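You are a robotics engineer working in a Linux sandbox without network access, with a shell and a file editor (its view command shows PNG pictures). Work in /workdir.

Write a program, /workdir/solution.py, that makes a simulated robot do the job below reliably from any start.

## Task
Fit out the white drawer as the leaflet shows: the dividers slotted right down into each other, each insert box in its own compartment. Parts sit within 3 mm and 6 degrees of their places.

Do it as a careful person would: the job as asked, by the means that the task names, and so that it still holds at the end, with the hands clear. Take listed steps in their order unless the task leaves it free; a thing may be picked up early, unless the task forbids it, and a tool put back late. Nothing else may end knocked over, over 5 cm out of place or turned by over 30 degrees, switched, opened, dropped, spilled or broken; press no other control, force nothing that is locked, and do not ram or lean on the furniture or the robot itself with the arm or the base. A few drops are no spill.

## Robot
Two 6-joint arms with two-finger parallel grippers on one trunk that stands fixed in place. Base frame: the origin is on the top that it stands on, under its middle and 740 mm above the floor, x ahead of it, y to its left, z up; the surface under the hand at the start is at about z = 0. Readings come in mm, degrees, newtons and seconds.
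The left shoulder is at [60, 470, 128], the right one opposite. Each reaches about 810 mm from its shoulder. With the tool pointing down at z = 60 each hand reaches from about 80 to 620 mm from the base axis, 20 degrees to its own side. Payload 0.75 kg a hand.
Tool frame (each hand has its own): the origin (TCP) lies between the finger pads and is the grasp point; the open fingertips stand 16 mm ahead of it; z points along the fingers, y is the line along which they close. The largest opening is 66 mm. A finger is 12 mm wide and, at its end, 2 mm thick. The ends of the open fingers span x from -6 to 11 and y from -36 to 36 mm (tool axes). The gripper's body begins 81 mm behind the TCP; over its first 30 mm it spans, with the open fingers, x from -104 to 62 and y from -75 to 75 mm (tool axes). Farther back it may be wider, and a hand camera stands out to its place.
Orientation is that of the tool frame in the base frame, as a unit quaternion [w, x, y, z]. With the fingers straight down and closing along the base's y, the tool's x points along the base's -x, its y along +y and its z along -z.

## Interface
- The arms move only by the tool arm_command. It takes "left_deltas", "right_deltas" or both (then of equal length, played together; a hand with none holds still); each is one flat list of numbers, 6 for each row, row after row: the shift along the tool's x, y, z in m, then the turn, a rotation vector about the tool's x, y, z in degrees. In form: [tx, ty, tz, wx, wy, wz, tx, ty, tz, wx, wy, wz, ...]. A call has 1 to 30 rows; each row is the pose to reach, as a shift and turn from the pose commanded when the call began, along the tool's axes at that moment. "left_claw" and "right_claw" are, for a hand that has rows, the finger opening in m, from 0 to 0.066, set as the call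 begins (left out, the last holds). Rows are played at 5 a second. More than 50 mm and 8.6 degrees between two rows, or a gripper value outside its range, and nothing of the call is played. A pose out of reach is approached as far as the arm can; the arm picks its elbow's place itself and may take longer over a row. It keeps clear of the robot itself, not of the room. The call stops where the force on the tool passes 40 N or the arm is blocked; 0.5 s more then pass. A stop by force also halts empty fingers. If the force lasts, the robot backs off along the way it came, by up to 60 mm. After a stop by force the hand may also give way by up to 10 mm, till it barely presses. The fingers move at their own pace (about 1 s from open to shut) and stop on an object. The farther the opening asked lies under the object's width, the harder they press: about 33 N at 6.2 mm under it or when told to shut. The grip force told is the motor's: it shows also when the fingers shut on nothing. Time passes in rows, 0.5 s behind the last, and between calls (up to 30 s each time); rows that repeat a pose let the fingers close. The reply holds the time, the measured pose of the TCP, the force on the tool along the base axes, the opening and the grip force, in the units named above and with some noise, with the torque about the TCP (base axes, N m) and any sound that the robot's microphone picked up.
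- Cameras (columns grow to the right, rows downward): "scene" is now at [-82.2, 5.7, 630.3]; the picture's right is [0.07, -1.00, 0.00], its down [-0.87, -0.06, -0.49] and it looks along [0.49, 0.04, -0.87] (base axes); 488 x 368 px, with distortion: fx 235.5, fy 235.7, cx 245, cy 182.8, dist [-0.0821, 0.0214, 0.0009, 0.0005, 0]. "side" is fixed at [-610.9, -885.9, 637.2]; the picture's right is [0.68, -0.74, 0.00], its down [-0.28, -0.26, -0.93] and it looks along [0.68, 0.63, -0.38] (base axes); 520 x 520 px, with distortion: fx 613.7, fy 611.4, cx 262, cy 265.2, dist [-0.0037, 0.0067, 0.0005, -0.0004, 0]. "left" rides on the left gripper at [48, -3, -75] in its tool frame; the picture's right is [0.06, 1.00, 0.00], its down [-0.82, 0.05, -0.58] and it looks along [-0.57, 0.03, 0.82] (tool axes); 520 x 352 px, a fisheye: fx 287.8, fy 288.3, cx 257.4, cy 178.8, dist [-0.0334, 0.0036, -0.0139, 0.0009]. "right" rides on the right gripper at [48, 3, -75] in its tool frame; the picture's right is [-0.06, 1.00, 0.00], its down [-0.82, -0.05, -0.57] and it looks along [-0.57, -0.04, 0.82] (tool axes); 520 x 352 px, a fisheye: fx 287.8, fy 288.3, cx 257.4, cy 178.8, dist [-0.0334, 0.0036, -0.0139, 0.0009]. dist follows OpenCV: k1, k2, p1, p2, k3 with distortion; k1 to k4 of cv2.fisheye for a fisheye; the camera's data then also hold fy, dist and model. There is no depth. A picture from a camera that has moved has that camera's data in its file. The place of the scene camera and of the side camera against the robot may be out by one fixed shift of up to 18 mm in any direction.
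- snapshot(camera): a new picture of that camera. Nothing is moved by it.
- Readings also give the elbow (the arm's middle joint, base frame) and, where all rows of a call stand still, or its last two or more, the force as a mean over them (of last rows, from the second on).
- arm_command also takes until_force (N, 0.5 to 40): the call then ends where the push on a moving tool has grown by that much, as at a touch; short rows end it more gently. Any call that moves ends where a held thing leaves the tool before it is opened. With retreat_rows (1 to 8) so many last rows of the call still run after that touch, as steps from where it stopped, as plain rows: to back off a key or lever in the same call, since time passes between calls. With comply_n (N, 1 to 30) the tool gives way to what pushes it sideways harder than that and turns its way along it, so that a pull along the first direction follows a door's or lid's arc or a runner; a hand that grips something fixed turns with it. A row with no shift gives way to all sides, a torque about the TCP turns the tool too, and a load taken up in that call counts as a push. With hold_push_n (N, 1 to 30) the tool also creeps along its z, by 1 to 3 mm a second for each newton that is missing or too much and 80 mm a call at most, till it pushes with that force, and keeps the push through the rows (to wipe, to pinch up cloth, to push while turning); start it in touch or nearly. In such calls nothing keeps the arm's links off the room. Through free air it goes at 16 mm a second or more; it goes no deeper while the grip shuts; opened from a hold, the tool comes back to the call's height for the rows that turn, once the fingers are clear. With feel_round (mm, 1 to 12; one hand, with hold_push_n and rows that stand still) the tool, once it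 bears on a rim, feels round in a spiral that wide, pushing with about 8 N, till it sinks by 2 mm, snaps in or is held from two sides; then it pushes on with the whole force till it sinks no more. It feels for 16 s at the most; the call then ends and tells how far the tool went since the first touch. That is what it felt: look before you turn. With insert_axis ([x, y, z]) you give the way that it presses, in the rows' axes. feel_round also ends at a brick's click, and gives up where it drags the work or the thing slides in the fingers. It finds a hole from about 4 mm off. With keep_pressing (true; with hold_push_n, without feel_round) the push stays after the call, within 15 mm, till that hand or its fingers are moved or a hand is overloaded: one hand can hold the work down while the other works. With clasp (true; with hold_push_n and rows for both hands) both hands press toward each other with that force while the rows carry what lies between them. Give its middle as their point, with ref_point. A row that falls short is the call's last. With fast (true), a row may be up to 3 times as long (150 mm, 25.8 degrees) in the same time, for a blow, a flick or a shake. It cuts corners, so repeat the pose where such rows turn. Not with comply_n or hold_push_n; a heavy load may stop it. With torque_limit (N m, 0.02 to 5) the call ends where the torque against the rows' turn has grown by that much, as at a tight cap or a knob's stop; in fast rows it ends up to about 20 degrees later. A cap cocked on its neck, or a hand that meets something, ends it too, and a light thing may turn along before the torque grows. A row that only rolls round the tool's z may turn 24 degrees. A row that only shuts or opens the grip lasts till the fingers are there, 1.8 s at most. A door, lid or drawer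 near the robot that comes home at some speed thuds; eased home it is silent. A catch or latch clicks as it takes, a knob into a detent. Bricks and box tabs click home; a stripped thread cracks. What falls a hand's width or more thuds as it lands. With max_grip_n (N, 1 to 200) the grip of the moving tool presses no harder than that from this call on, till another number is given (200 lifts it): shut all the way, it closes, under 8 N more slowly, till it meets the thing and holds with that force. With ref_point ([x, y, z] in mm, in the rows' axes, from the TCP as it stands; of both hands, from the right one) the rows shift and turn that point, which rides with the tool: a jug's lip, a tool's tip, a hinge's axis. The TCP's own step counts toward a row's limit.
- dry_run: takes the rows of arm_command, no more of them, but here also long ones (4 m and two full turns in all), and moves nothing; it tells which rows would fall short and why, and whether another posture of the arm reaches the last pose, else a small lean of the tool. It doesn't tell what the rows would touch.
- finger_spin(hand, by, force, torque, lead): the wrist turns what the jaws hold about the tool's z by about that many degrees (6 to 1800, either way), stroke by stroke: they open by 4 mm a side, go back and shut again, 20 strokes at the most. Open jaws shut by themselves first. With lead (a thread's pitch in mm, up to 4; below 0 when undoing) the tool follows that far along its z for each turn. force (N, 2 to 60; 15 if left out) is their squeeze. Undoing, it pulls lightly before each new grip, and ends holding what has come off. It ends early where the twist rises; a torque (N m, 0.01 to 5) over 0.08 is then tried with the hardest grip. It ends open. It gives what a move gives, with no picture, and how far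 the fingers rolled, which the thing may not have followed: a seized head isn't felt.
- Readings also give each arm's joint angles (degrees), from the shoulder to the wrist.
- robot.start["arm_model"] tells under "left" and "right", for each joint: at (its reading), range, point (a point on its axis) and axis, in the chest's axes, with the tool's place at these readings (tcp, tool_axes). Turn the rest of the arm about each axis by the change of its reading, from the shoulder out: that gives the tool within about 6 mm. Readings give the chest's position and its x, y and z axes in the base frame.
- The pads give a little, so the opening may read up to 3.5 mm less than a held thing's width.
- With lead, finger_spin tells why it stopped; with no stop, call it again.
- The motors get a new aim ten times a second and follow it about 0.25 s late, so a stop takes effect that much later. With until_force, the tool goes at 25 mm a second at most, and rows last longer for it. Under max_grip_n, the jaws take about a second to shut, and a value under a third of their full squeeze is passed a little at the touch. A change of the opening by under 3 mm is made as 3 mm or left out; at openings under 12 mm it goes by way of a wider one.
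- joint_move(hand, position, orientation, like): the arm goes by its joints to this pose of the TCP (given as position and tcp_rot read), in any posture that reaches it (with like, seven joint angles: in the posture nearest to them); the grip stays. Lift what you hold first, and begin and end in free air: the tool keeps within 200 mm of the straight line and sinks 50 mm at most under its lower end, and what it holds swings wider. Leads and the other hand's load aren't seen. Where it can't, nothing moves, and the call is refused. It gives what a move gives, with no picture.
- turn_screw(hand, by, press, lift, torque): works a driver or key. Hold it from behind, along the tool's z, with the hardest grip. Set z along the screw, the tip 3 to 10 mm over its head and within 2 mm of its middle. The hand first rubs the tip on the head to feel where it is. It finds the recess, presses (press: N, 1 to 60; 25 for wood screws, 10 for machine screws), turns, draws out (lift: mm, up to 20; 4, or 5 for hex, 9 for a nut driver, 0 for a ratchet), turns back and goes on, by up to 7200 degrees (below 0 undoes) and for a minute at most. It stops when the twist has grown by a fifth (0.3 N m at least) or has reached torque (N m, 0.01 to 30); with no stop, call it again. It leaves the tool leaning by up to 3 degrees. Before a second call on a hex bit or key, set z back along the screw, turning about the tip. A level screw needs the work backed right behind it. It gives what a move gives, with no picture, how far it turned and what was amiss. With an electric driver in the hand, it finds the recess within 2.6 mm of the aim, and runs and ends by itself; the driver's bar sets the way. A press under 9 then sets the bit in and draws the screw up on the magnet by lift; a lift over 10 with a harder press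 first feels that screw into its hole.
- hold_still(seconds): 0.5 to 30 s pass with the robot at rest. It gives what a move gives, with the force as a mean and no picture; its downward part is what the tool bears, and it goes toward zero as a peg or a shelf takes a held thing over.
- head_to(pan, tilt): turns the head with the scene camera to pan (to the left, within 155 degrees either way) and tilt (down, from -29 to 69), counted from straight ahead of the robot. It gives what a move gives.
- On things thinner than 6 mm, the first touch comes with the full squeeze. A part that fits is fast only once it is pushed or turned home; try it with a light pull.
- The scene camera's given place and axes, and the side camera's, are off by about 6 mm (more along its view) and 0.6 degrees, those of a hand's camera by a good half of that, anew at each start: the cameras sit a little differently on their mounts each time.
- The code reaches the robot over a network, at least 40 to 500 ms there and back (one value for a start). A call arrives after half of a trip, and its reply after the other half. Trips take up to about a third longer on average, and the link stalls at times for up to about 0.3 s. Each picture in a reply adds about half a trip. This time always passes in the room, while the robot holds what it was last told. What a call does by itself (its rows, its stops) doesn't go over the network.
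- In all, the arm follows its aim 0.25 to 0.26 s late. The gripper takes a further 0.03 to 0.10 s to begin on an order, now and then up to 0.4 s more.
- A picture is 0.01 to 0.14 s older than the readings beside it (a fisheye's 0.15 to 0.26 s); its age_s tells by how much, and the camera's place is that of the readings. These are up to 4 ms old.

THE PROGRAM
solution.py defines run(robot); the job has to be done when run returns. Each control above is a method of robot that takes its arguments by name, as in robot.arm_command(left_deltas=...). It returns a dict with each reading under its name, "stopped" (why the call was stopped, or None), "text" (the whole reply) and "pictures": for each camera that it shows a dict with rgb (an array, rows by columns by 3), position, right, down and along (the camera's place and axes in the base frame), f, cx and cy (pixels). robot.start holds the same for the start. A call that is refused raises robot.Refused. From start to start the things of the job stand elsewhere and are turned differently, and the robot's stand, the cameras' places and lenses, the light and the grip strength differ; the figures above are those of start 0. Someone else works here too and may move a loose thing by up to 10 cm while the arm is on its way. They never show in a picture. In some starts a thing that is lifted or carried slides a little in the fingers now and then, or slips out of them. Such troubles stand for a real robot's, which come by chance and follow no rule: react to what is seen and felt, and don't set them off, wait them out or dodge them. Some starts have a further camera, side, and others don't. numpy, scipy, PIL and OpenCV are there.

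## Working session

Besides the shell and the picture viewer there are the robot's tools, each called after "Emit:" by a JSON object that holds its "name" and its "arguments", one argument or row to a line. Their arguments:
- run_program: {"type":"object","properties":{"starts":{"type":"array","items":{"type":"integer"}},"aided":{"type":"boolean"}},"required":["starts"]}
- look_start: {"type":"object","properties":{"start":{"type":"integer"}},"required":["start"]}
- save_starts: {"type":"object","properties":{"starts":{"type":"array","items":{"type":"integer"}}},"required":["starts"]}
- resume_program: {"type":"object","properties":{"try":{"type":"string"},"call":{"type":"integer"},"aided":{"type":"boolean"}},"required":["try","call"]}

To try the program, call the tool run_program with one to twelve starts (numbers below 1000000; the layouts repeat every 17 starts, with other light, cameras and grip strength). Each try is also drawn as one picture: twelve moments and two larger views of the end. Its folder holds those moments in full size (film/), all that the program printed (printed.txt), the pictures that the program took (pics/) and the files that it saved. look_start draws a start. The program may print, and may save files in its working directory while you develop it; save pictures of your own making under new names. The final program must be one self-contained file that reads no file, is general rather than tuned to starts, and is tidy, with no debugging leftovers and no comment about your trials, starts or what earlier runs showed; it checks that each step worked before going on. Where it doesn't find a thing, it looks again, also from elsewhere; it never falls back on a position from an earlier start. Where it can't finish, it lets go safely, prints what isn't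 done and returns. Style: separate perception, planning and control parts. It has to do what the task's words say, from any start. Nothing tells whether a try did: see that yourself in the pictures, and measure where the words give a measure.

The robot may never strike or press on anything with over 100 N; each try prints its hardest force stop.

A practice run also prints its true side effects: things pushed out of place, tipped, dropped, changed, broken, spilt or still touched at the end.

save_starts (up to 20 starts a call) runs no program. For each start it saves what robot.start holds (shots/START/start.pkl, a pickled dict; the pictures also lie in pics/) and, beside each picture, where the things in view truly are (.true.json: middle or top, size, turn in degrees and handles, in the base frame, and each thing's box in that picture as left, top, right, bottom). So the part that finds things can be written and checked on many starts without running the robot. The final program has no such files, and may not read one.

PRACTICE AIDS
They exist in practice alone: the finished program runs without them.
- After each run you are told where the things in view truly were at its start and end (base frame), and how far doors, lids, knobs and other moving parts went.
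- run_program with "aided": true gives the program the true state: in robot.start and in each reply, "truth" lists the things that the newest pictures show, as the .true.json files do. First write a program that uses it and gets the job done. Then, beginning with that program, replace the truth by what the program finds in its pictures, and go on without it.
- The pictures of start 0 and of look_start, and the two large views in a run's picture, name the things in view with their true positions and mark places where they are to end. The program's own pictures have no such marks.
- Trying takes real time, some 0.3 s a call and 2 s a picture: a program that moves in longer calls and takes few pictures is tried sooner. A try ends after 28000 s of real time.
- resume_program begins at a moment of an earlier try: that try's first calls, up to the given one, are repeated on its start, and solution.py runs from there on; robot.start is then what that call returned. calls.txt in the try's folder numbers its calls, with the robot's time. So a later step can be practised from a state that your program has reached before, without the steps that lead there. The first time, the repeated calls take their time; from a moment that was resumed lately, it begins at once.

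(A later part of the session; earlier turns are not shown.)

```bash
cd /workdir && cat src/f_survey.py
```

```text
# ======================================================================
# Perception: finding things on the table and reading the leaflet
# ======================================================================

STANDING = np.array([1, 1, 0.002, 0.002, 0.002, 1])      # what may vary of a thing that stands on a level top
PLAN_CENTRE, PLAN_SCALE = np.array([126.3, 0, 69.7]), 0.514      # the plan from above, on the leaflet
COMPARTMENTS = [(PITCH * (column - 1.5), PITCH * (row - 1)) for row in range(3) for column in range(4)]
# For the things that stand on the table: the turns worth trying.
TURNS = {"drawer": range(0, 360, 15), "leaflet": range(-135, -44, 15), "long holder": range(0, 180, 15),
         "short holder": range(0, 180, 15), "red": range(0, 90, 30), "blue": range(0, 90, 30)}


def in_reach(points):
    return (np.abs(np.asarray(points)[..., :2] - (370, 0)) < (350, 570)).all(-1)


def explained(view, things):
    """Mask of the pixels that show known things, but for the leaflet's foot: things may stand before that."""
    pixels = view.coarse(2)[0]
    distance, surface, _ = view.trace(things, pixels)
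    low = distance > np.linalg.norm(view.on_level(pixels, 15.0) - view.camera.world[:3, 3], axis=-1)
    mask = np.isfinite(distance) & ~((surface == PAPER) & low)
    return cv2.dilate(cv2.resize(mask.astype(np.uint8), tuple(view.picture.size)), np.ones((3, 3), np.uint8))


def standing_poses(view, others, group):
    """The poses on the table of group[0], with what rides on it, in which the colours match a view best."""
    root, things, yaws = group[0], others + group, TURNS[group[0].kind]
    stance, scale = turn(X, -SHEET_LEAN * (root.kind == "leaflet")), 2 if root.kind in BOXES else 4
    rest = View(view.picture, view.camera, view.hidden | explained(view, others))

    def slid(x, y, yaw, seen, drawn, reach, scale):
        root.local = on_table(x, y, yaw) @ stance
        likeness, shift = seen.match_colours(drawn, group, reach, scale)
        step = view.on_level(view.project(root.middle) + shift, root.middle[2]) - root.middle
        taken = any(other.contains(root.middle + step) for other in others if other.kind == root.kind)
        return likeness * (in_reach(root.middle + step) and not taken), x + step[0], y + step[1], yaw

    seeds, places = view.on_level(view.coarse(72)[0], 30.0).reshape(-1, 3), []
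    for _, x, y, _ in sorted(slid(x, y, yaw, rest, group, 48, scale) for x, y, _ in seeds[in_reach(seeds)] for yaw in yaws)[::-1]:
        if len(places) < 8 and all(np.hypot(x - place[0], y - place[1]) > 60 for place in places):
            places.append((x, y))
    spots = [max(slid(x, y, yaw, view, things, 16, scale) for yaw in yaws) for x, y in places]
    spots = [max(slid(x, y, yaw + way * yaws.step / 3, view, things, 8, scale // 2) for way in (-1, 0, 1))
             for _, x, y, yaw in spots]
    lookalikes = yaws if root.kind in BOXES else (0, 180) if root.kind == "drawer" else [0]
    return [on_table(x, y, yaw + way) @ stance for _, x, y, yaw in spots for way in lookalikes]


def colour_evidence(view, things, surfaces):
    """For each pixel of the halved picture, from 1 to -1: how much it is of the colour of one of the surfaces."""
    pixels, looks, shown = view.coarse(2)
    surface = view.trace(things, pixels)[1]
    valid = (shown > 0) & (surface != PAPER) & in_reach(view.on_level(pixels, 0.0))
    cast = np.median((looks - LOOKS[surface])[valid], 0) if valid.any() else 0
    unlike = np.linalg.norm((looks - cast)[..., None, :2] - LOOKS[:, :2], axis=-1)
    own = np.isin(range(len(LOOKS)), surfaces)
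    return np.float32(np.clip((unlike[..., ~own].min(-1) - unlike[..., own].min(-1)) / 0.1, -1, 1) * valid)


class Relief:
    """How far the table reaches in an overview, and how high the things on it rise."""

    CELL, CORNER, CELLS = 2.0, np.array([0, -600]), (380, 600)

    def __init__(self, overview, things):
        cells = np.stack(np.meshgrid(*map(np.arange, self.CELLS)), -1) * self.CELL + self.CORNER
        heights, self.top = np.zeros((2, *cells.shape[:2]), np.float32)
        for thing in things:
            sky, T = thing.middle * (1, 1, 0) + 1e4 * Z, inverse(thing.world)
            near = np.linalg.norm(cells - sky[:2], axis=-1) < np.linalg.norm(np.ptp(thing.shape.extent, axis=0)) / 2
            rays = unit(np.insert(cells[near], 2, 0, axis=1) - sky)
            depth = -rays[:, 2] * thing.shape.cast(apply(T, sky), rays @ T[:3, :3].T)[0]
            heights[near] = np.maximum(heights[near], sky[2] - depth)
        self.heights = cv2.erode(heights, np.ones((3, 3)))
        bare = ndimage.binary_opening(colour_evidence(overview, things, [TABLE]) > 0.2, np.ones((5, 5)))
        points = (overview.on_level(overview.coarse(2)[0][bare], 0.0)[:, :2] - self.CORNER) / self.CELL
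        if len(points):
            cv2.fillConvexPoly(self.top, cv2.convexHull(points.astype(np.int32)), 1)

    def _read(self, layer, points):
        return sample(layer, (points[..., :2] - self.CORNER) / self.CELL, cv2.INTER_NEAREST)

    def over_table(self, points):
        return self._read(self.top, points)

    def clearance(self, points):
        return points[..., 2] - self._read(self.heights, points)


class Traces:
    """Where views, the last an overview, show a part's colour that no known thing explains; and how it may lie there."""

    def __init__(self, views, things, kind):
        self.kind, self.size = kind, np.ptp(SHAPES[kind].extent, axis=0)
        self.centring = pose(-SHAPES[kind].extent.mean(0))
        self.points, self.areas = map(np.vstack, zip(*self._skin()))
        self.relief = Relief(views[-1], things)
        self.maps = [(view, *self._evidence(view, things)) for view in views]

    def _skin(self):
        """Points over each face of the part's outline block, with the area and the normal that each stands for."""
        for axis, side in itertools.product(range(3), (-1, 1)):
            ticks = [((np.arange(count) + 0.5) / count - 0.5) * size for size, count in zip(self.size, self.size // 12 + 1)]
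            ticks[axis] = [side * self.size[axis] / 2]
            points = np.array(list(itertools.product(*ticks)))
            yield points, np.tile(side * np.eye(3)[axis] * self.size.prod() / self.size[axis] / len(points), (len(points), 1))

    def _evidence(self, view, things):
        """The colour's evidence, but none for it where known things have that colour too; and their distance."""
        pixels, own = view.coarse(2)[0], np.append(SHAPES[self.kind].surfaces, [OAK] * (self.kind in DIVIDERS))
        distance, surface, _ = view.trace(things, pixels)
        known = ndimage.binary_dilation(np.isin(surface, own), np.ones((3, 3)))
        evidence = np.minimum(colour_evidence(view, things, own), ~known * self.relief.over_table(view.on_level(pixels, 0.0)))
        return evidence, np.float32(np.minimum(distance, 1e4))

    def _placed(self, poses):
        return np.einsum("nij,pj->npi", poses[:, :3, :3], self.points) + poses[:, None, :3, 3]

    def score(self, poses):
        """The area of unexplained colour that the part would explain, for poses of its middle."""
        points, areas, total = self._placed(poses), np.einsum("nij,pj->npi", poses[:, :3, :3], self.areas), 0
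        for view, evidence, depth in self.maps:
            sight, pixels = view.camera.world[:3, 3] - points, (view.project(points) - 0.5) / 2
            distance = np.linalg.norm(sight, axis=-1)
            shown = (distance < sample(depth, pixels, cv2.INTER_NEAREST) + 5) & view.picture.covers(2 * pixels)
            total = total + (np.maximum((areas * sight).sum(-1), 0) / distance * shown * sample(evidence, pixels)).sum(1)
        return total / len(self.maps)

    def hover(self, poses):
        """How far the part would be over what lies beneath it."""
        return self.relief.clearance(self._placed(poses)).min(1)

    def poses(self, nests):
        """The likeliest poses, from a random search that also starts at the poses `nests`."""
        dice, spots = np.random.default_rng(0), []
        for view, evidence, _ in self.maps:
            weight = np.maximum(cv2.blur(evidence, (2, 2)), 1e-3).ravel().astype(float) ** 3
            spots.append(view.on_level(dice.choice(view.coarse(2)[0].reshape(-1, 2), 2500, p=weight / weight.sum()), 25.0))
        spots = np.vstack(spots)
        angles = dice.uniform(0, 180, (len(spots), 3)) * (1, 0, 1)
        angles[::2, 2] = 90 * np.round(angles[::2, 2] / 90)
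        along = Rotation.from_euler("ZYX", angles, degrees=True).apply(X) * (self.size[0] - 30)
        states = np.c_[(spots + along * dice.uniform(-0.5, 0.5, (len(spots), 1)))[:, :2], angles]

        def laid(states):
            poses = np.tile(pose(), (len(states), 1, 1))
            poses[:, :3, :3], poses[:, :2, 3] = Rotation.from_euler("ZYX", states[:, 2:], degrees=True).as_matrix(), states[:, :2]
            poses[:, 2, 3] = -self.hover(poses)
            return poses

        states = np.vstack([states[np.argsort(-self.score(laid(states)))[:80]]]
                           + [(*nest[:2, 3], yaw_of(nest), 0, 0) for nest in nests])
        for stride in np.geomspace(14, 1, 14):
            steps = dice.normal(0, stride, (12, *states.shape)) * (dice.random((12, *states.shape)) < 0.6)
            tries = np.r_[[states], states + steps * (1, 1, 100 / self.size[0], 60 / self.size[0], 2.5)]
            scores = self.score(laid(tries.reshape(-1, 5))).reshape(tries.shape[:2])
            states = tries[scores.argmax(0), np.arange(len(states))]
        kept = []
        for new in laid(states)[np.argsort(-scores.max(0))]:
            if len(kept) < 4 and all(cdist(*self._placed(np.array([new, old]))).min(1).max() > 14 for old in kept):
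                kept.append(new)
        flips = [turn(X, 0), turn(X, 180)] + [turn(axis, way) for axis in (X, Y) for way in (-90, 90)] * (self.kind in BOXES)
        return [middle @ flip @ self.centring for middle in kept for flip in flips]


def best_fit(belief, views, others, group, candidates, doubt, weigh=lambda fit: 1.0):
    """Fits group[0], with what rides on it, from each candidate pose: the best one's merit, support and belief."""
    root, things = group[0], others + group
    start, results = belief.save(), [(0.0, 0.0, 0.0, None)]
    for candidate in candidates:
        root.local = candidate
        belief.reset(root, doubt, inverse(candidate) @ on_table(*root.middle[:2], yaw_of(candidate), root.middle[2]))
        fit = belief.fit(views, things, group, (14, 10, 6, 3, 3) if views[0].picture.fisheye else (8, 4, 3, 3))
        merit = fit.support() * np.mean([view.match_colours(things, group, 0, 1 + view.picture.fisheye)[0] for view in views])
        results.append((merit * weigh(fit), merit, fit.support(), belief.save()))
        belief.restore(start)
    return max(results, key=lambda result: result[0])[1:]


def find_standing(belief, views, others, group):
    """The belief with group[0] and its riders at their place on the table, or None if they aren't seen."""
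    kind = group[0].kind
    merit, support, found = best_fit(belief, views, others, group, standing_poses(views[0], others, group),
                                     spread(8, TURNS[kind].step / 3) * STANDING)
    note('search', kind, merit, support)
    return found if support > 0.78 and merit > (0.25 if kind == "leaflet" else 0.45) else None


def find_fallen(belief, views, others, part, nests):
    """The same for a part that may lie any way up, on anything."""
    traces = Traces(views, others, part.kind)
    candidates = traces.poses(nests)
    most = traces.score(candidates @ inverse(traces.centring)).max()

    def weigh(fit):
        middle = (part.local @ inverse(traces.centring))[None]
        rests = abs(traces.hover(middle)[0]) < 25
        return rests * np.clip(traces.score(middle)[0] / most + 0.3, 0, 1) * max(fit.evidence(), 0) ** 0.3

    merit, support, found = best_fit(belief, views, others, [part], candidates if most > 100 else [], spread(5, 7), weigh)
    note('search', part.kind, merit, support, most)
    return found if support > 0.7 and merit > 0.4 else None


def read_plan(view, things, leaflet):
    """The compartments (x, y in the drawer) that the plan gives to each colour, or None if it can't be read."""
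    patch = np.array(list(itertools.product((-5, 0, 5), [0], (-5, 0, 5))))
    centres = PLAN_CENTRE + PLAN_SCALE * np.insert(COMPARTMENTS, 1, 0, axis=1)
    pixels = view.project(apply(leaflet.world, centres[:, None] + patch))
    shown = view.shows(pixels) & (view.trace(things, pixels)[1] == PAPER)
    colours = looks_of(sample(view.picture.rgb, pixels))[..., :2]
    colours -= np.median(colours, (0, 1))
    plan = {}
    for kind, surface in zip(BOXES, (RED, BLUE)):
        share = colours @ LOOKS[surface, :2] / (LOOKS[surface, :2] ** 2).sum()
        votes = ((share > 0.35) & shown).sum(1)
        plan[kind] = [place for place, vote, seen in zip(COMPARTMENTS, votes, shown.sum(1)) if vote > seen / 2]
    return plan if all(len(places) == 2 for places in plan.values()) else None
```

```bash
cd /workdir && cat src/g_world.py
```

```text
# ======================================================================
# Perception: the picture of the world that the program keeps
# ======================================================================

IN_GRIP = np.array([1, 0.06, 1, 0.03, 1, 0.02])      # what may vary of a part between the fingers, in the tool's axes


class World:
    """The hands, the cameras and the things, with what is known of their places."""

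    JOINT_DOUBT = np.radians([0.8, 0.8, 1.2, 3.0, 3.0, 3.0])
    JOINT_DRIFT = np.radians([0.25, 0.45, 0.45, 0.65, 0.65, 0.5])       # over a radian of travel
    SEEN, CLEARLY_SEEN = 0.55, 0.82       # shares of a thing's edges that have to be found

    def __init__(self, start):
        self.belief, self.things, self.hands, self.cameras = Belief(), [], {}, {}
        for name in HANDS:
            hand = self.hands[name] = Hand(name, Chain(start["arm_model"][name], np.round(start["chest position"])))
            hand.read(start)
            self.belief.reset(hand, self.JOINT_DOUBT)
        self.drawer, self.leaflet = Frame(pose(), kind="drawer"), Frame(pose(), kind="leaflet")
        self.missing, self.plan = [self.drawer, self.leaflet], None
        for kind, slots in HOLDER_SLOTS.items():
            holder = Frame(pose(), kind=kind + " holder")
            self.missing += [holder] + [Frame(pose((0, y, HOLDER_FLOOR)), holder, kind) for y in slots]
        self.missing += [Frame(pose(), kind=kind) for kind in BOXES * 2]
        for thing in self.missing:
            self.belief.reset(thing, spread((1, 0.4, 0.05), (1, 0.05, 0.3)))

    def read(self, reply):
        for hand in self.hands.values():
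            before = hand.motors
            hand.read(reply)
            travel = np.linalg.norm(hand.motors - before)
            self.belief.loosen(hand, self.JOINT_DRIFT * (0.03 + min(travel, 1.0)))

    def of_kind(self, *kinds):
        return [thing for thing in self.things if thing.kind in kinds]

    def riders(self, frame):
        return [thing for thing in self.things if thing.rides_on(frame)]

    def standing(self):
        return [thing for thing in self.things if not isinstance(thing.parent, Hand)]

    def balls(self, hand):
        return arm_balls(hand.chain, hand.joints, hand.opening)

    def mount_camera(self, hand, shots):
        """Places a hand's camera from (picture, opening) pairs, the last of them taken just now."""
        given = inverse(hand.chain.forward(hand.motors)) @ shots[-1][0].given
        mount, support = fit_mount(given, shots)
        note('mount', support)
        if support > self.SEEN:
            self.cameras[hand.name] = Frame(mount, hand)
        return hand.name in self.cameras

    def view(self, name, picture):
        if name not in self.cameras:
            self.cameras[name] = Frame(picture.given)
            self.belief.reset(self.cameras[name], spread(10, 0.6))
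        view = View(picture, self.cameras[name])
        for hand in self.hands.values():
            own = hand.name == name
            view.hidden |= finger_mask(view, hand.world, hand.opening) if own else ball_mask(view, self.balls(hand))
        return view

    def blur(self, view, thing):
        """How many pixels a thing may be off in a view (one standard deviation)."""
        points = np.repeat(apply(thing.world, thing.shape.corners), 2, 0)
        _, _, gain = view.across(points, np.tile(view.camera.world[:3, :2].T, (8, 1)), thing.shape.grain)
        frames = [frame for frame in self.belief.frames if thing.rides_on(frame) or view.camera.rides_on(frame)]
        J = np.hstack([view.slopes(frame, points, gain, [thing] * len(points)) for frame in frames])
        return np.sqrt(np.quantile(((J @ self.belief.doubt(*frames)) * J).sum(1), 0.75))

    def shake(self, thing, shift, degrees):
        """Allows for a thing having shifted and turned in the ways that its footing, or the grip, leaves open."""
        if isinstance(thing.parent, Hand):
            self.belief.loosen(thing, spread(shift, degrees) * IN_GRIP, inverse(thing.local) @ backed(FINGERTIPS, 5))
        else:
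            stands = thing.parent is None and not thing.fallen
            self.belief.loosen(thing, spread(shift, degrees) * (STANDING if stands else 1))

    def track(self, views, focus):
        """Refines everything from new views, searching ever more widely for `focus`. Tells whether it is there."""
        tracked = [focus] + [thing for thing in self.standing() if thing not in (focus, self.leaflet)]
        for thing in tracked:
            if thing.parent is None:
                self.shake(thing, 0.15, 0.08)
        start, results = self.belief.save(), []
        for surprise in (0, 1, 3):
            self.belief.restore(start)
            for thing in filter(focus.rides_on, self.things):
                loose = thing.kind in PARTS and thing.parent not in self.things
                self.shake(thing, *np.multiply(surprise, (4, 4) if loose else (1.5, 0.8)))
            for hand in self.hands.values():
                self.belief.loosen(hand, self.JOINT_DRIFT * surprise / 2)
            blur = max(self.blur(view, focus) for view in views)
            if blur > 7 or surprise > 1:
                fit = self.belief.fit(views, self.things, tracked, (14, 10, 4, 3), slide=44 + 8 * surprise)
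            else:
                fit = self.belief.fit(views, self.things, tracked, (14, 7, 3, 3) if blur > 2 else (7, 3, 3))
            note_fit(fit, focus, blur)
            if fit.support(focus) > self.SEEN + 0.04 * surprise:
                results.append((fit.support(focus) + fit.support() - 0.03 * surprise, self.belief.save()))
            if min(fit.support(focus), fit.support()) > self.CLEARLY_SEEN:
                break
        self.belief.restore(max(results, key=lambda result: result[0])[1] if results else start)
        return bool(results)

    def turn_over(self, views, divider):
        """Counts a divider as turned over if the views show its slots in the other edge, and tells whether they do."""
        start, over, evidence = self.belief.save(), pose(Z * BOARD_HEIGHT) @ turn(X, 180), []
        for way in (pose(), over):
            divider.local = divider.local @ way
            evidence.append(self.belief.fit(views, self.things, [divider], (3, 3)).evidence())
            self.belief.restore(start)
        note('  flip', *evidence)
        turned = evidence[1] > 1.1 * max(evidence[0], 10) + 4
        if turned:
            divider.local = divider.local @ over
            self.belief.reset(divider, spread(1, 1))
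        return turned

    def lose(self, thing):
        lost = self.riders(thing)
        self.missing += lost
        self.things = [other for other in self.things if other not in lost]
        thing.attach(None)

    def take_stock(self, view):
        """Counts as missing whatever stood on the table and is no longer where it was."""
        loose = [thing for thing in self.things if thing.parent is None]
        for thing in loose:
            self.shake(thing, 1.0, 0.4)
        if loose:
            fit = self.belief.fit([view], self.things, self.things, (5, 3, 3))
            note('stock', *['%s %.2f' % (thing.kind, fit.support(thing)) for thing in self.things])
            for thing in loose:
                if fit.support(*self.riders(thing)) < self.SEEN:
                    self.lose(thing)

    def wanted(self):
        """The missing things, but for those that ride on another."""
        return [thing for thing in self.missing if thing.parent is None]

    def nests(self, part):
        """Poses that a part readily falls into."""
        return [holder.world @ pose((0, y, HOLDER_FLOOR))
                for holder in self.of_kind(part.kind + " holder") for y in HOLDER_SLOTS[part.kind]]

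    def guess(self, view, part):
        """Where a view suggests that a missing part is."""
        return apply(Traces([view], self.things, part.kind).poses(self.nests(part))[0], part.shape.extent.mean(0))

    def search(self, views, thing, fallen=False):
        """Looks for a missing thing, with what rides on it, and tells whether it is found."""
        group = [other for other in self.missing if other.rides_on(thing)]
        found = (find_fallen(self.belief, views, self.things, thing, self.nests(thing)) if fallen
                 else find_standing(self.belief, views, self.things, group))
        if found:
            self.belief.restore(found)
            self.things += group
            self.missing = [other for other in self.missing if other not in group]
            if fallen:
                thing.local = above(thing.local, max(0, -apply(thing.local, thing.shape.corners)[:, 2].min()))
                thing.fallen = True
                self.shake(thing, 2.0, 2.0)
            note('! found' if fallen else 'found', thing.kind, thing.middle, yaw_of(thing.world), tilt_of(thing.world))
        return bool(found)

    def read_leaflet(self, view):
        if self.plan is None and self.track([view], self.leaflet):
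            self.plan = read_plan(view, self.things, self.leaflet)
        return self.plan is not None
```

```bash
cd /workdir && cat src/h_plan.py src/i_arm.py
```

```text
# ======================================================================
# Planning: reach, clearance, grips, look-outs and routes
# ======================================================================

DOWN = turn(Y, 180)                     # the tool, pointing down
LEAST_BEND = np.radians(20)             # of the elbow
WIDEST, TAKE_ROOM, LET_GO_ROOM = 66.0, 20.0, 12.0       # the fingers' opening, and what they leave round a part
MAST = np.vstack([beads((50, 0, 20), (50, 0, 60), 48, 2), beads((45, 0, 90), (-150, 0, 550), 24, 14)])


def posture(hand, tool, spare=0.0):
    """Joint angles for a tool pose, or None if that leaves less than `spare` degrees to a limit."""
    chain, joints = hand.chain, hand.chain.solve(tool)
    if joints is None or joints[2] - chain.crook < LEAST_BEND + np.radians(spare):
        return None
    room = (joints - hand.error - chain.limits.T) * [[1], [-1]]
    return joints if room.min() > np.radians(2 + spare) else None


def posture_near(hand, tool):
    """Like posture, but leans the tool as far as it takes to reach the point."""
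    outward = unit((tool[:3, 3] - hand.chain.shoulder) * (1, 1, 0))
    for lean in sorted(range(-30, 41, 2), key=abs):
        joints = posture(hand, pose(tool[:3, 3], turn(np.cross(outward, Z), lean)[:3, :3] @ tool[:3, :3]))
        if joints is not None:
            return joints
    return None


def distance_to(things, balls):
    """The least distance from spheres to things and to the table."""
    least = (balls[:, 2] - balls[:, 3]).min()
    for thing in things:
        centres = apply(inverse(thing.world), balls[:, :3])[:, None]
        outside = np.maximum(np.maximum(thing.shape.low - centres, centres - thing.shape.high), 0)
        least = min(least, (np.sqrt((outside ** 2).sum(-1).min(1)) - balls[:, 3]).min())
    return least


def distance_between(balls, others):
    return (cdist(balls[:, :3], others[:, :3]) - balls[:, 3:] - others[:, 3]).min()


def outline_balls(thing):
    """Points over a part, in its own frame."""
    low, high = thing.shape.extent
    points = list(itertools.product(*[np.linspace(a, b, int((b - a) / 25) + 2) for a, b in zip(low, high)]))
    return np.c_[points, np.zeros(len(points))]


def clearance(world, hand, joints):
    """How far an arm in a posture, with what it holds, stays from everything else."""
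    held, T = world.riders(hand), hand.chain.forward(joints)
    other, = [arm for arm in world.hands.values() if arm is not hand]
    balls = np.vstack(arm_balls(hand.chain, joints, hand.opening)
                      + [moved_balls(T @ part.local, outline_balls(part)) for part in held])
    return min(distance_to([thing for thing in world.things if thing not in held], balls),
               distance_between(balls, MAST), distance_between(balls, np.vstack(world.balls(other))) - 15)


def route(world, hand, goal, wanted=30.0):
    """Postures from where the arm is to the goal, with straight joint moves between them; None if there is no way."""
    start, dice = hand.joints, np.random.default_rng(0)
    ends = [(hand.chain.forward(q)[:3, 3], clearance(world, hand, q)) for q in (start, goal)]

    def free(a, b):
        steps = np.linspace(a, b, int(np.abs((b - a) * (1, 1, 1, 0.6, 0.6, 0.3)).max() / 0.05) + 3)[1:-1]
        for q in dice.permutation(steps):
            point = hand.chain.forward(q)[:3, 3]
            needed = min(wanted, *[room - 4 + 0.15 * np.linalg.norm(point - end) for end, room in ends])
            if clearance(world, hand, q) < needed:
                return False
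        return True

    if free(start, goal):
        return [goal]
    for boldness in np.linspace(0.1, 1.0, 150):
        stops = np.linspace(start, goal, 2 + dice.integers(1, 3))[1:-1]
        stops = stops + boldness * dice.normal((0, -0.4, 0, 0, 0, 0), (0.5, 0.4, 0.4, 0, 0.2, 0.6), stops.shape)
        stops = np.clip(stops, *(hand.chain.limits + (0.3, -0.3)).T)
        way = [start, *stops, goal]
        if all(clearance(world, hand, q) > wanted for q in stops) and all(map(free, way, way[1:])):
            return way[1:]
    return None


def resting(kind, roll):
    """The pose of a part that is rolled about its x axis and rests on the table, with its middle over the origin."""
    rolled = turn(X, roll) @ pose(-SHAPES[kind].extent.mean(0))
    return above(rolled, -apply(rolled, SHAPES[kind].corners)[:, 2].min())


def grips(kind, rolls=(0,)):
    """Tool poses on a part, from above as it stands or lies rolled over, each with what speaks against it."""
    for roll in rolls:
        lies = roll % 180 != 0
        if kind in BOXES:
            spots, leans, height = [0.0], range(-30, 31, 10), BOX - 20 if lies else BOX_HEIGHT - 13
            ways = [twin @ inverse(resting(kind, roll)) @ turn(Z, yaw)
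                    for twin in twins(kind, pose()) for yaw in ((90, 270) if lies else [0])]
        else:
            spots = (-81.0, -27.0, 27.0, 81.0) if kind == "long" else (-52.0, 0.0, 52.0)
            leans, height = (range(-20, 21, 10), 0.0) if lies else (range(-40, 41, 5), 23.0)
            ways = [inverse(resting(kind, roll)) @ turn(Z, yaw) for yaw in (0, 180)]
        for way, spot, lean in itertools.product(ways, spots, leans):
            grip = way @ pose((spot, 0, height)) @ DOWN @ turn(Y, lean) @ inverse(FINGERTIPS)
            yield grip, (spot / 45) ** 2 + spot / 200 + (lean / 15) ** 2 + (roll != 0)


def thickness(part, grip):
    """The part's size between the fingers."""
    return np.ptp(part.shape.extent, axis=0)[np.abs(grip[:3, 1]).argmax()]


def opening_for(part, grip, room):
    return min(thickness(part, grip) + room, WIDEST)


def strain(hand, tool, away, opening, things):
    """What speaks against working at a tool pose and leaving it for the pose `away`; infinite if it can't be done."""
    low, high = posture(hand, tool, 5), posture(hand, away, 5)
    if low is None or high is None:
        return np.inf
    balls = np.vstack(arm_balls(hand.chain, low, opening))
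    room = min(distance_to(things, balls), distance_between(balls, MAST))
    stretch = np.degrees(min(low[2], high[2]) - hand.chain.crook)
    return np.inf if room < 1.5 else 3 / room + (25 / stretch) ** 2 + (low[5] / 3) ** 2


def twins(kind, place):
    """The poses in which a part looks the same."""
    return [place @ turn(Z, yaw) for yaw in range(0, 360, 90 if kind in BOXES else 180)]


def easiest_first(options):
    return sorted((option for option in options if option[0] < np.inf), key=lambda option: option[0])


def holds(world, part, rolls=(0,)):
    """(cost, hand, grip) for each way to get hold of a part."""
    if isinstance(part.parent, Hand):
        return [(0.0, part.parent, inverse(part.local))]
    others, options = [thing for thing in world.things if thing is not part], []
    for hand, (grip, cost) in itertools.product(world.hands.values(), grips(part.kind, rolls)):
        tool = backed(part.world @ grip, 5)
        if tool[2, 2] < -0.5:
            options.append((cost + strain(hand, tool, above(tool, 20), opening_for(part, grip, TAKE_ROOM), others), hand, grip))
    return easiest_first(options)


def placings(world, hand, part, grip, seat):
    """(cost, the part's pose in the drawer) for each way to put a held part in a seat."""
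    others, options = [thing for thing in world.things if thing is not part], []
    for twin in twins(part.kind, seat):
        tool = above(world.drawer.world @ twin @ grip, 8 if part.kind in BOXES else 0)
        options.append((strain(hand, tool, above(tool, 60), opening_for(part, grip, LET_GO_ROOM), others), twin))
    return easiest_first(options)


def plan_transfer(world, parts, seats):
    """The easiest (hand, part, grip, seat) of the best way to share the parts out among the seats, or None."""
    best = {}
    for i, part in enumerate(parts):
        for (take, hand, grip), (j, seat) in itertools.product(holds(world, part), enumerate(seats)):
            record = best.get((i, j), [np.inf])[0]
            for put, twin in placings(world, hand, part, grip, seat)[:1] if take < record else ():
                if take + put < record:
                    best[i, j] = take + put, hand, part, grip, twin
    pairings = [[best[pair] for pair in enumerate(order) if pair in best]
                for order in itertools.permutations(range(max(len(parts), len(seats))))]
    transfers = min(pairings, key=lambda pairing: (-len(pairing), sum(transfer[0] for transfer in pairing)))
    return easiest_first(transfers)[0][1:] if transfers else None


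def plan_meeting(world, part, giver, hold, taker, grip):
    """A pose in the air at which two hands can both hold a part, or None."""
    ours = moved_balls(hold, np.vstack(gripper_balls(opening_for(part, hold, TAKE_ROOM))))
    theirs = np.vstack(gripper_balls(opening_for(part, grip, TAKE_ROOM)))
    if min(distance_between(ours, moved_balls(backed(grip, away), theirs)) for away in (0, 30, 60)) < 8:
        return None
    down, across = unit(hold[:3, 2] + grip[:3, 2]), unit(hold[:3, 2] - grip[:3, 2]) * np.sign(taker.chain.shoulder[1])
    level = pose(rotation=np.array([np.cross(down, across), across, -down])) @ pose(-part.shape.extent.mean(0))
    others, options = [thing for thing in world.things if thing is not part], []
    for x, y, yaw in itertools.product((240, 300, 360), (-50, 0, 50), (-30, 0, 30)):
        meeting = on_table(x, y, yaw, 170) @ level
        tools = [(giver, meeting @ hold), (taker, meeting @ grip)]
        cost = sum(strain(hand, tool, backed(tool, 85), WIDEST, others) for hand, tool in tools)
        if cost < np.inf and distance_to(others, moved_balls(meeting, outline_balls(part))) > 30:
            options.append((cost + abs(yaw) / 100 + abs(y) / 500, meeting))
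    return easiest_first(options)[0][1] if options else None


def plan_handover(world, parts, seats):
    """For a part that no hand can fit alone: (giver, hold, meeting) and (taker, part, grip, seat), or None."""
    options = []
    for part, taker in itertools.product(parts, world.hands.values()):
        gives = [option for option in holds(world, part, (0, 90, 180, 270)) if option[1] is not taker]
        for (grip, cost), seat in itertools.product(grips(part.kind), seats if gives else ()):
            for (put, twin), (take, giver, hold) in itertools.product(placings(world, taker, part, grip, seat)[:1], gives):
                if -0.3 < hold[:3, 2] @ grip[:3, 2] < 0.8:
                    options.append((take + cost + put, part, giver, hold, taker, grip, twin))
    for _, part, giver, hold, taker, grip, twin in easiest_first(options):
        meeting = plan_meeting(world, part, giver, hold, taker, grip)
        if meeting is not None:
            return (giver, hold, meeting), (taker, part, grip, twin)
    return None


def plan_rest(world, hand, part):
    """A tool pose that sets a held part down on a free piece of the table, or None."""
    grip, others, options = inverse(part.local), [thing for thing in world.things if thing is not part], []
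    stance = min((resting(part.kind, roll) @ twin for roll in (0, 90, 180) for twin in twins(part.kind, pose())),
                 key=lambda stance: (stance @ grip)[2, 2])
    for x, y, yaw in itertools.product(range(150, 500, 50), range(-400, 401, 50), range(0, 360, 45)):
        place = on_table(x, y, yaw) @ stance
        tool = above(place @ grip, 8)
        if posture(hand, tool) is not None and distance_to(others, moved_balls(above(place, 25), outline_balls(part))) > 24:
            options.append((strain(hand, tool, above(tool, 90), WIDEST, others), place @ grip))
    return next((tool for _, tool in easiest_first(options)), None)


def plan_lookout(world, hand, target, along, busy):
    """A posture from which a hand's camera sees a point well, looking a little aslant of the direction `along`.

    The other arm takes up the spheres `busy`.
    """
    mount, options = world.cameras[hand.name].local, []
    for bearing, height, reach in itertools.product(range(0, 360, 15), (30, 42, 54), (220, 260, 300, 360)):
        camera = pose(target) @ turn(Z, bearing) @ turn(X, 90 + height) @ pose(-Z * reach) @ turn(X, -3)
        joints = posture(hand, camera @ inverse(mount), 8)
        if joints is not None and distance_to([world.leaflet], beads(camera[:3, 3], target, 10, 12)[:-2]) > 0:
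            aslant = np.degrees(np.arccos(min(abs(unit(camera[:2, 2]) @ along[:2]), 1)))
            options.append((reach + 1.5 * abs(aslant - 28) + abs(height - 42), joints))
    for _, joints in easiest_first(options):
        balls = np.vstack(arm_balls(hand.chain, joints, WIDEST))
        if distance_between(balls, np.vstack([busy, MAST])) > 45 and distance_to(world.standing(), balls) > 35:
            return joints
    return None


def parking(hand):
    side = np.sign(hand.chain.shoulder[1])
    return hand.chain.solve(on_table(250, side * 400, -side * 20, 260) @ DOWN)


def seats_for(world, kind):
    """Where the parts of a kind belong, in the drawer's frame."""
    if kind in BOXES:
        return [pose((x, y, FLOOR)) for x, y in world.plan[kind]]
    return [pose((0, y, FLOOR)) for y in LONG_AT] if kind == "long" else [on_table(x, 0, 90, FLOOR) for x in SHORT_AT]


def sits(world, part, seat):
    """Whether a part is right down in a seat; the walls round it then leave it less play than the task allows."""
    spot = inverse(world.drawer.world @ seat) @ part.world
    shift, angle = min((gap(twin, spot) for twin in twins(part.kind, pose())), key=lambda miss: miss[1])
    return not isinstance(part.parent, Hand) and spot[2, 3] < 2.4 and shift < 4.5 and angle < 5


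def work_left(world):
    """(kind, loose parts, empty seats) for each step of the leaflet that is not done yet."""
    steps = []
    for kind in PARTS:
        parts, seats = world.of_kind(kind), seats_for(world, kind)
        loose = [part for part in parts if not any(sits(world, part, seat) for seat in seats)]
        empty = [seat for seat in seats if not any(sits(world, part, seat) for part in parts)]
        steps += [(kind, loose, empty)] * bool(empty)
    return steps


# ======================================================================
# Control: moving the arms
# ======================================================================

class Trouble(Exception):
    """A step did not work."""


class Play:
    """Learns how far the motors stay from their aims.

    Its unknowns: how the pose that the robot holds as commanded differs from ours (6), each joint's bias (6) and
    friction (6), and what the arm's weight adds to the shoulder's bias and friction (2).
    """

    JITTER = np.radians([0.11, 0.15, 0.24, 0.15, 0.22, 0.18])

    def __init__(self, hand):
        self.hand = hand
        self.state = np.radians(np.r_[np.zeros(6), 0, 0, 0.1, 0, 0, 0, 0.28, 0.27, 0.37, 0.13, 0.07, 0.27, 1.7, 0.6])
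        self.covariance = np.diag(np.radians(np.r_[np.zeros(6), np.full(6, 0.2), np.full(6, 0.05), 0.2, 0.05]) ** 2)
        self.lose_track()

    def lose_track(self):
        """The commanded pose is no longer known, only that it is near the tool's."""
        self.anchor, self.state[:6] = self.hand.world[:3, 3], 0
        self.covariance[:6] = self.covariance[:, :6] = 0
        self.covariance[:6, :6] = np.diag(spread((3, 3, 7), 0.8) ** 2)

    def _terms(self, joints, directions):
        _, points, axes = self.hand.chain.frames(joints)
        shifted = np.linalg.inv(np.hstack([np.cross(axes, self.anchor - points), axes]).T)
        weight = np.eye(6)[1] * (np.linalg.norm((points[2:4] - points[1])[:, :2], axis=1) @ (0.00083, 0.00129))
        return np.c_[shifted, np.eye(6), -np.diag(directions), weight, -weight * directions]

    def lag(self, joints, directions):
        return self._terms(joints, directions) @ self.state

    def variance(self, joints, directions):
        terms = self._terms(joints, directions)
        return terms @ self.covariance @ terms.T + np.diag(self.JITTER ** 2)

    def drift(self, travel):
        self.covariance[6:12, 6:12] += np.diag((self.JITTER * (0.08 + min(travel, 0.3))) ** 2)

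    def learn(self, joints, directions, lag):
        moved = directions != 0
        terms = self._terms(joints, directions)[moved]
        gain = np.linalg.solve(self.variance(joints, directions)[np.ix_(moved, moved)], terms @ self.covariance).T
        self.state = self.state + gain @ (lag[moved] - terms @ self.state)
        self.covariance = self.covariance - gain @ terms @ self.covariance


class Arm:
    """Drives one arm so that its hand truly gets to the wanted postures."""

    ROWS = 28         # in one call

    def __init__(self, robot, world, name):
        self.robot, self.world, self.name, self.hand = robot, world, name, world.hands[name]
        self.aim, self.play = self.hand.motors, Play(self.hand)

    def send(self, aims, claw=None, **options):
        """Plays one row for each set of joint aims."""
        chain = self.hand.chain
        for first in range(0, len(aims), self.ROWS):
            batch = aims[first:first + self.ROWS]
            rows = np.array([offset(chain.forward(self.aim), chain.forward(aim)) for aim in batch])
            options[self.name + "_deltas"] = np.c_[rows[:, :3] / 1000, np.degrees(rows[:, 3:])].ravel().tolist()
            if claw is not None:
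                options[self.name + "_claw"] = claw / 1000
            try:
                reply = self.robot.arm_command(**options)
            except self.robot.Refused as refusal:
                raise Trouble(f"a move was refused: {refusal}") from refusal
            self.world.read(reply)
            self.aim = batch[-1]
            if reply["stopped"]:
                self.play.lose_track()
                self.aim = self.hand.motors - self.play.lag(self.hand.motors, np.zeros(6))
                raise Trouble(reply["stopped"])

    def follow(self, postures, free=True, claw=None):
        """Goes through postures, one a row, leading each joint by its lag. In `free` air the lags are learnt."""
        motors = np.vstack([self.hand.motors, np.array(postures) - self.hand.error])
        aims, mark, directions = [], motors[0], np.zeros(6)
        for row in motors[1:]:
            moves = np.abs(row - mark) > np.radians(0.02)
            mark, directions = np.where(moves, row, mark), np.where(moves, np.sign(row - mark), directions)
            aims.append(row - self.play.lag(row, directions))
        self.play.drift(np.linalg.norm(motors[-1] - motors[0]))
        self.send(aims + aims[-1:] * 2, claw)
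        if free:
            self.play.learn(self.hand.motors, directions, self.hand.motors - self.aim)

    def travel(self, goal, claw=None):
        """Goes to a posture on a route clear of everything."""
        stops = route(self.world, self.hand, goal)
        if stops is None:
            raise Trouble(f"the {self.name} arm finds no clear way")
        postures = [self.hand.joints]
        for stop in stops:
            start = postures[-1]
            poses = [self.hand.chain.forward(q) for q in np.linspace(start, stop, 9)]
            rows = int(8 * (np.max(list(map(gap, poses, poses[1:])), 0) / (28, 5.2)).max()) + 3
            postures += [start + (stop - start) * t * t * (3 - 2 * t) for t in np.linspace(0, 1, rows + 1)[1:]]
        self.follow(postures[1:], claw=claw)

    def reach(self, tool):
        joints = posture_near(self.hand, tool)
        if joints is None:
            raise Trouble(f"a place is out of the {self.name} arm's reach")
        return joints

    def trace(self, tools, free=True, claw=None):
        """Goes through tool poses, one a row."""
        self.follow([self.reach(tool) for tool in tools], free, claw)

    def glide(self, tool, pace=12.0, free=True, claw=None):
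        """Goes straight to a tool pose, by `pace` mm a row."""
        start = self.hand.world
        rows = int(max(np.divide(gap(start, tool), (pace, pace / 3)))) + 2
        self.trace([nudge(start, offset(start, tool) * t) for t in np.linspace(0, 1, rows + 1)[1:]], free, claw)

    def inch(self, point, goal, leeway):
        """A small move of a pose that rides on the hand toward a goal, given the leeway along each of its axes.

        Every joint that moves brings its own scatter, so only those are used that gain more than they spoil.
        """
        rider = inverse(self.hand.world) @ point
        J = np.array([offset(point, nudge(self.hand.world, column * 1e-4) @ rider) for column in self.hand.basis().T])
        J, miss = J.T / 1e-4 / leeway[:, None], offset(point, goal) / leeway
        scatter = np.diag(self.play.variance(self.hand.motors, np.zeros(6))) * (J ** 2).sum(0)

        def tried(used):
            step = np.linalg.solve((J * used).T @ (J * used) + np.eye(6) / np.radians(6) ** 2, (J * used).T @ miss)
            return ((miss - J @ step) ** 2).sum() + scatter @ used, step

        _, step = min(map(tried, list(itertools.product((0, 1), repeat=6))[1:]), key=lambda option: option[0])
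        self.follow([self.hand.joints + step * t for t in (0.5, 1.0)])

    def grip(self, opening, **options):
        self.send([self.aim] * 5, opening, **options)
```

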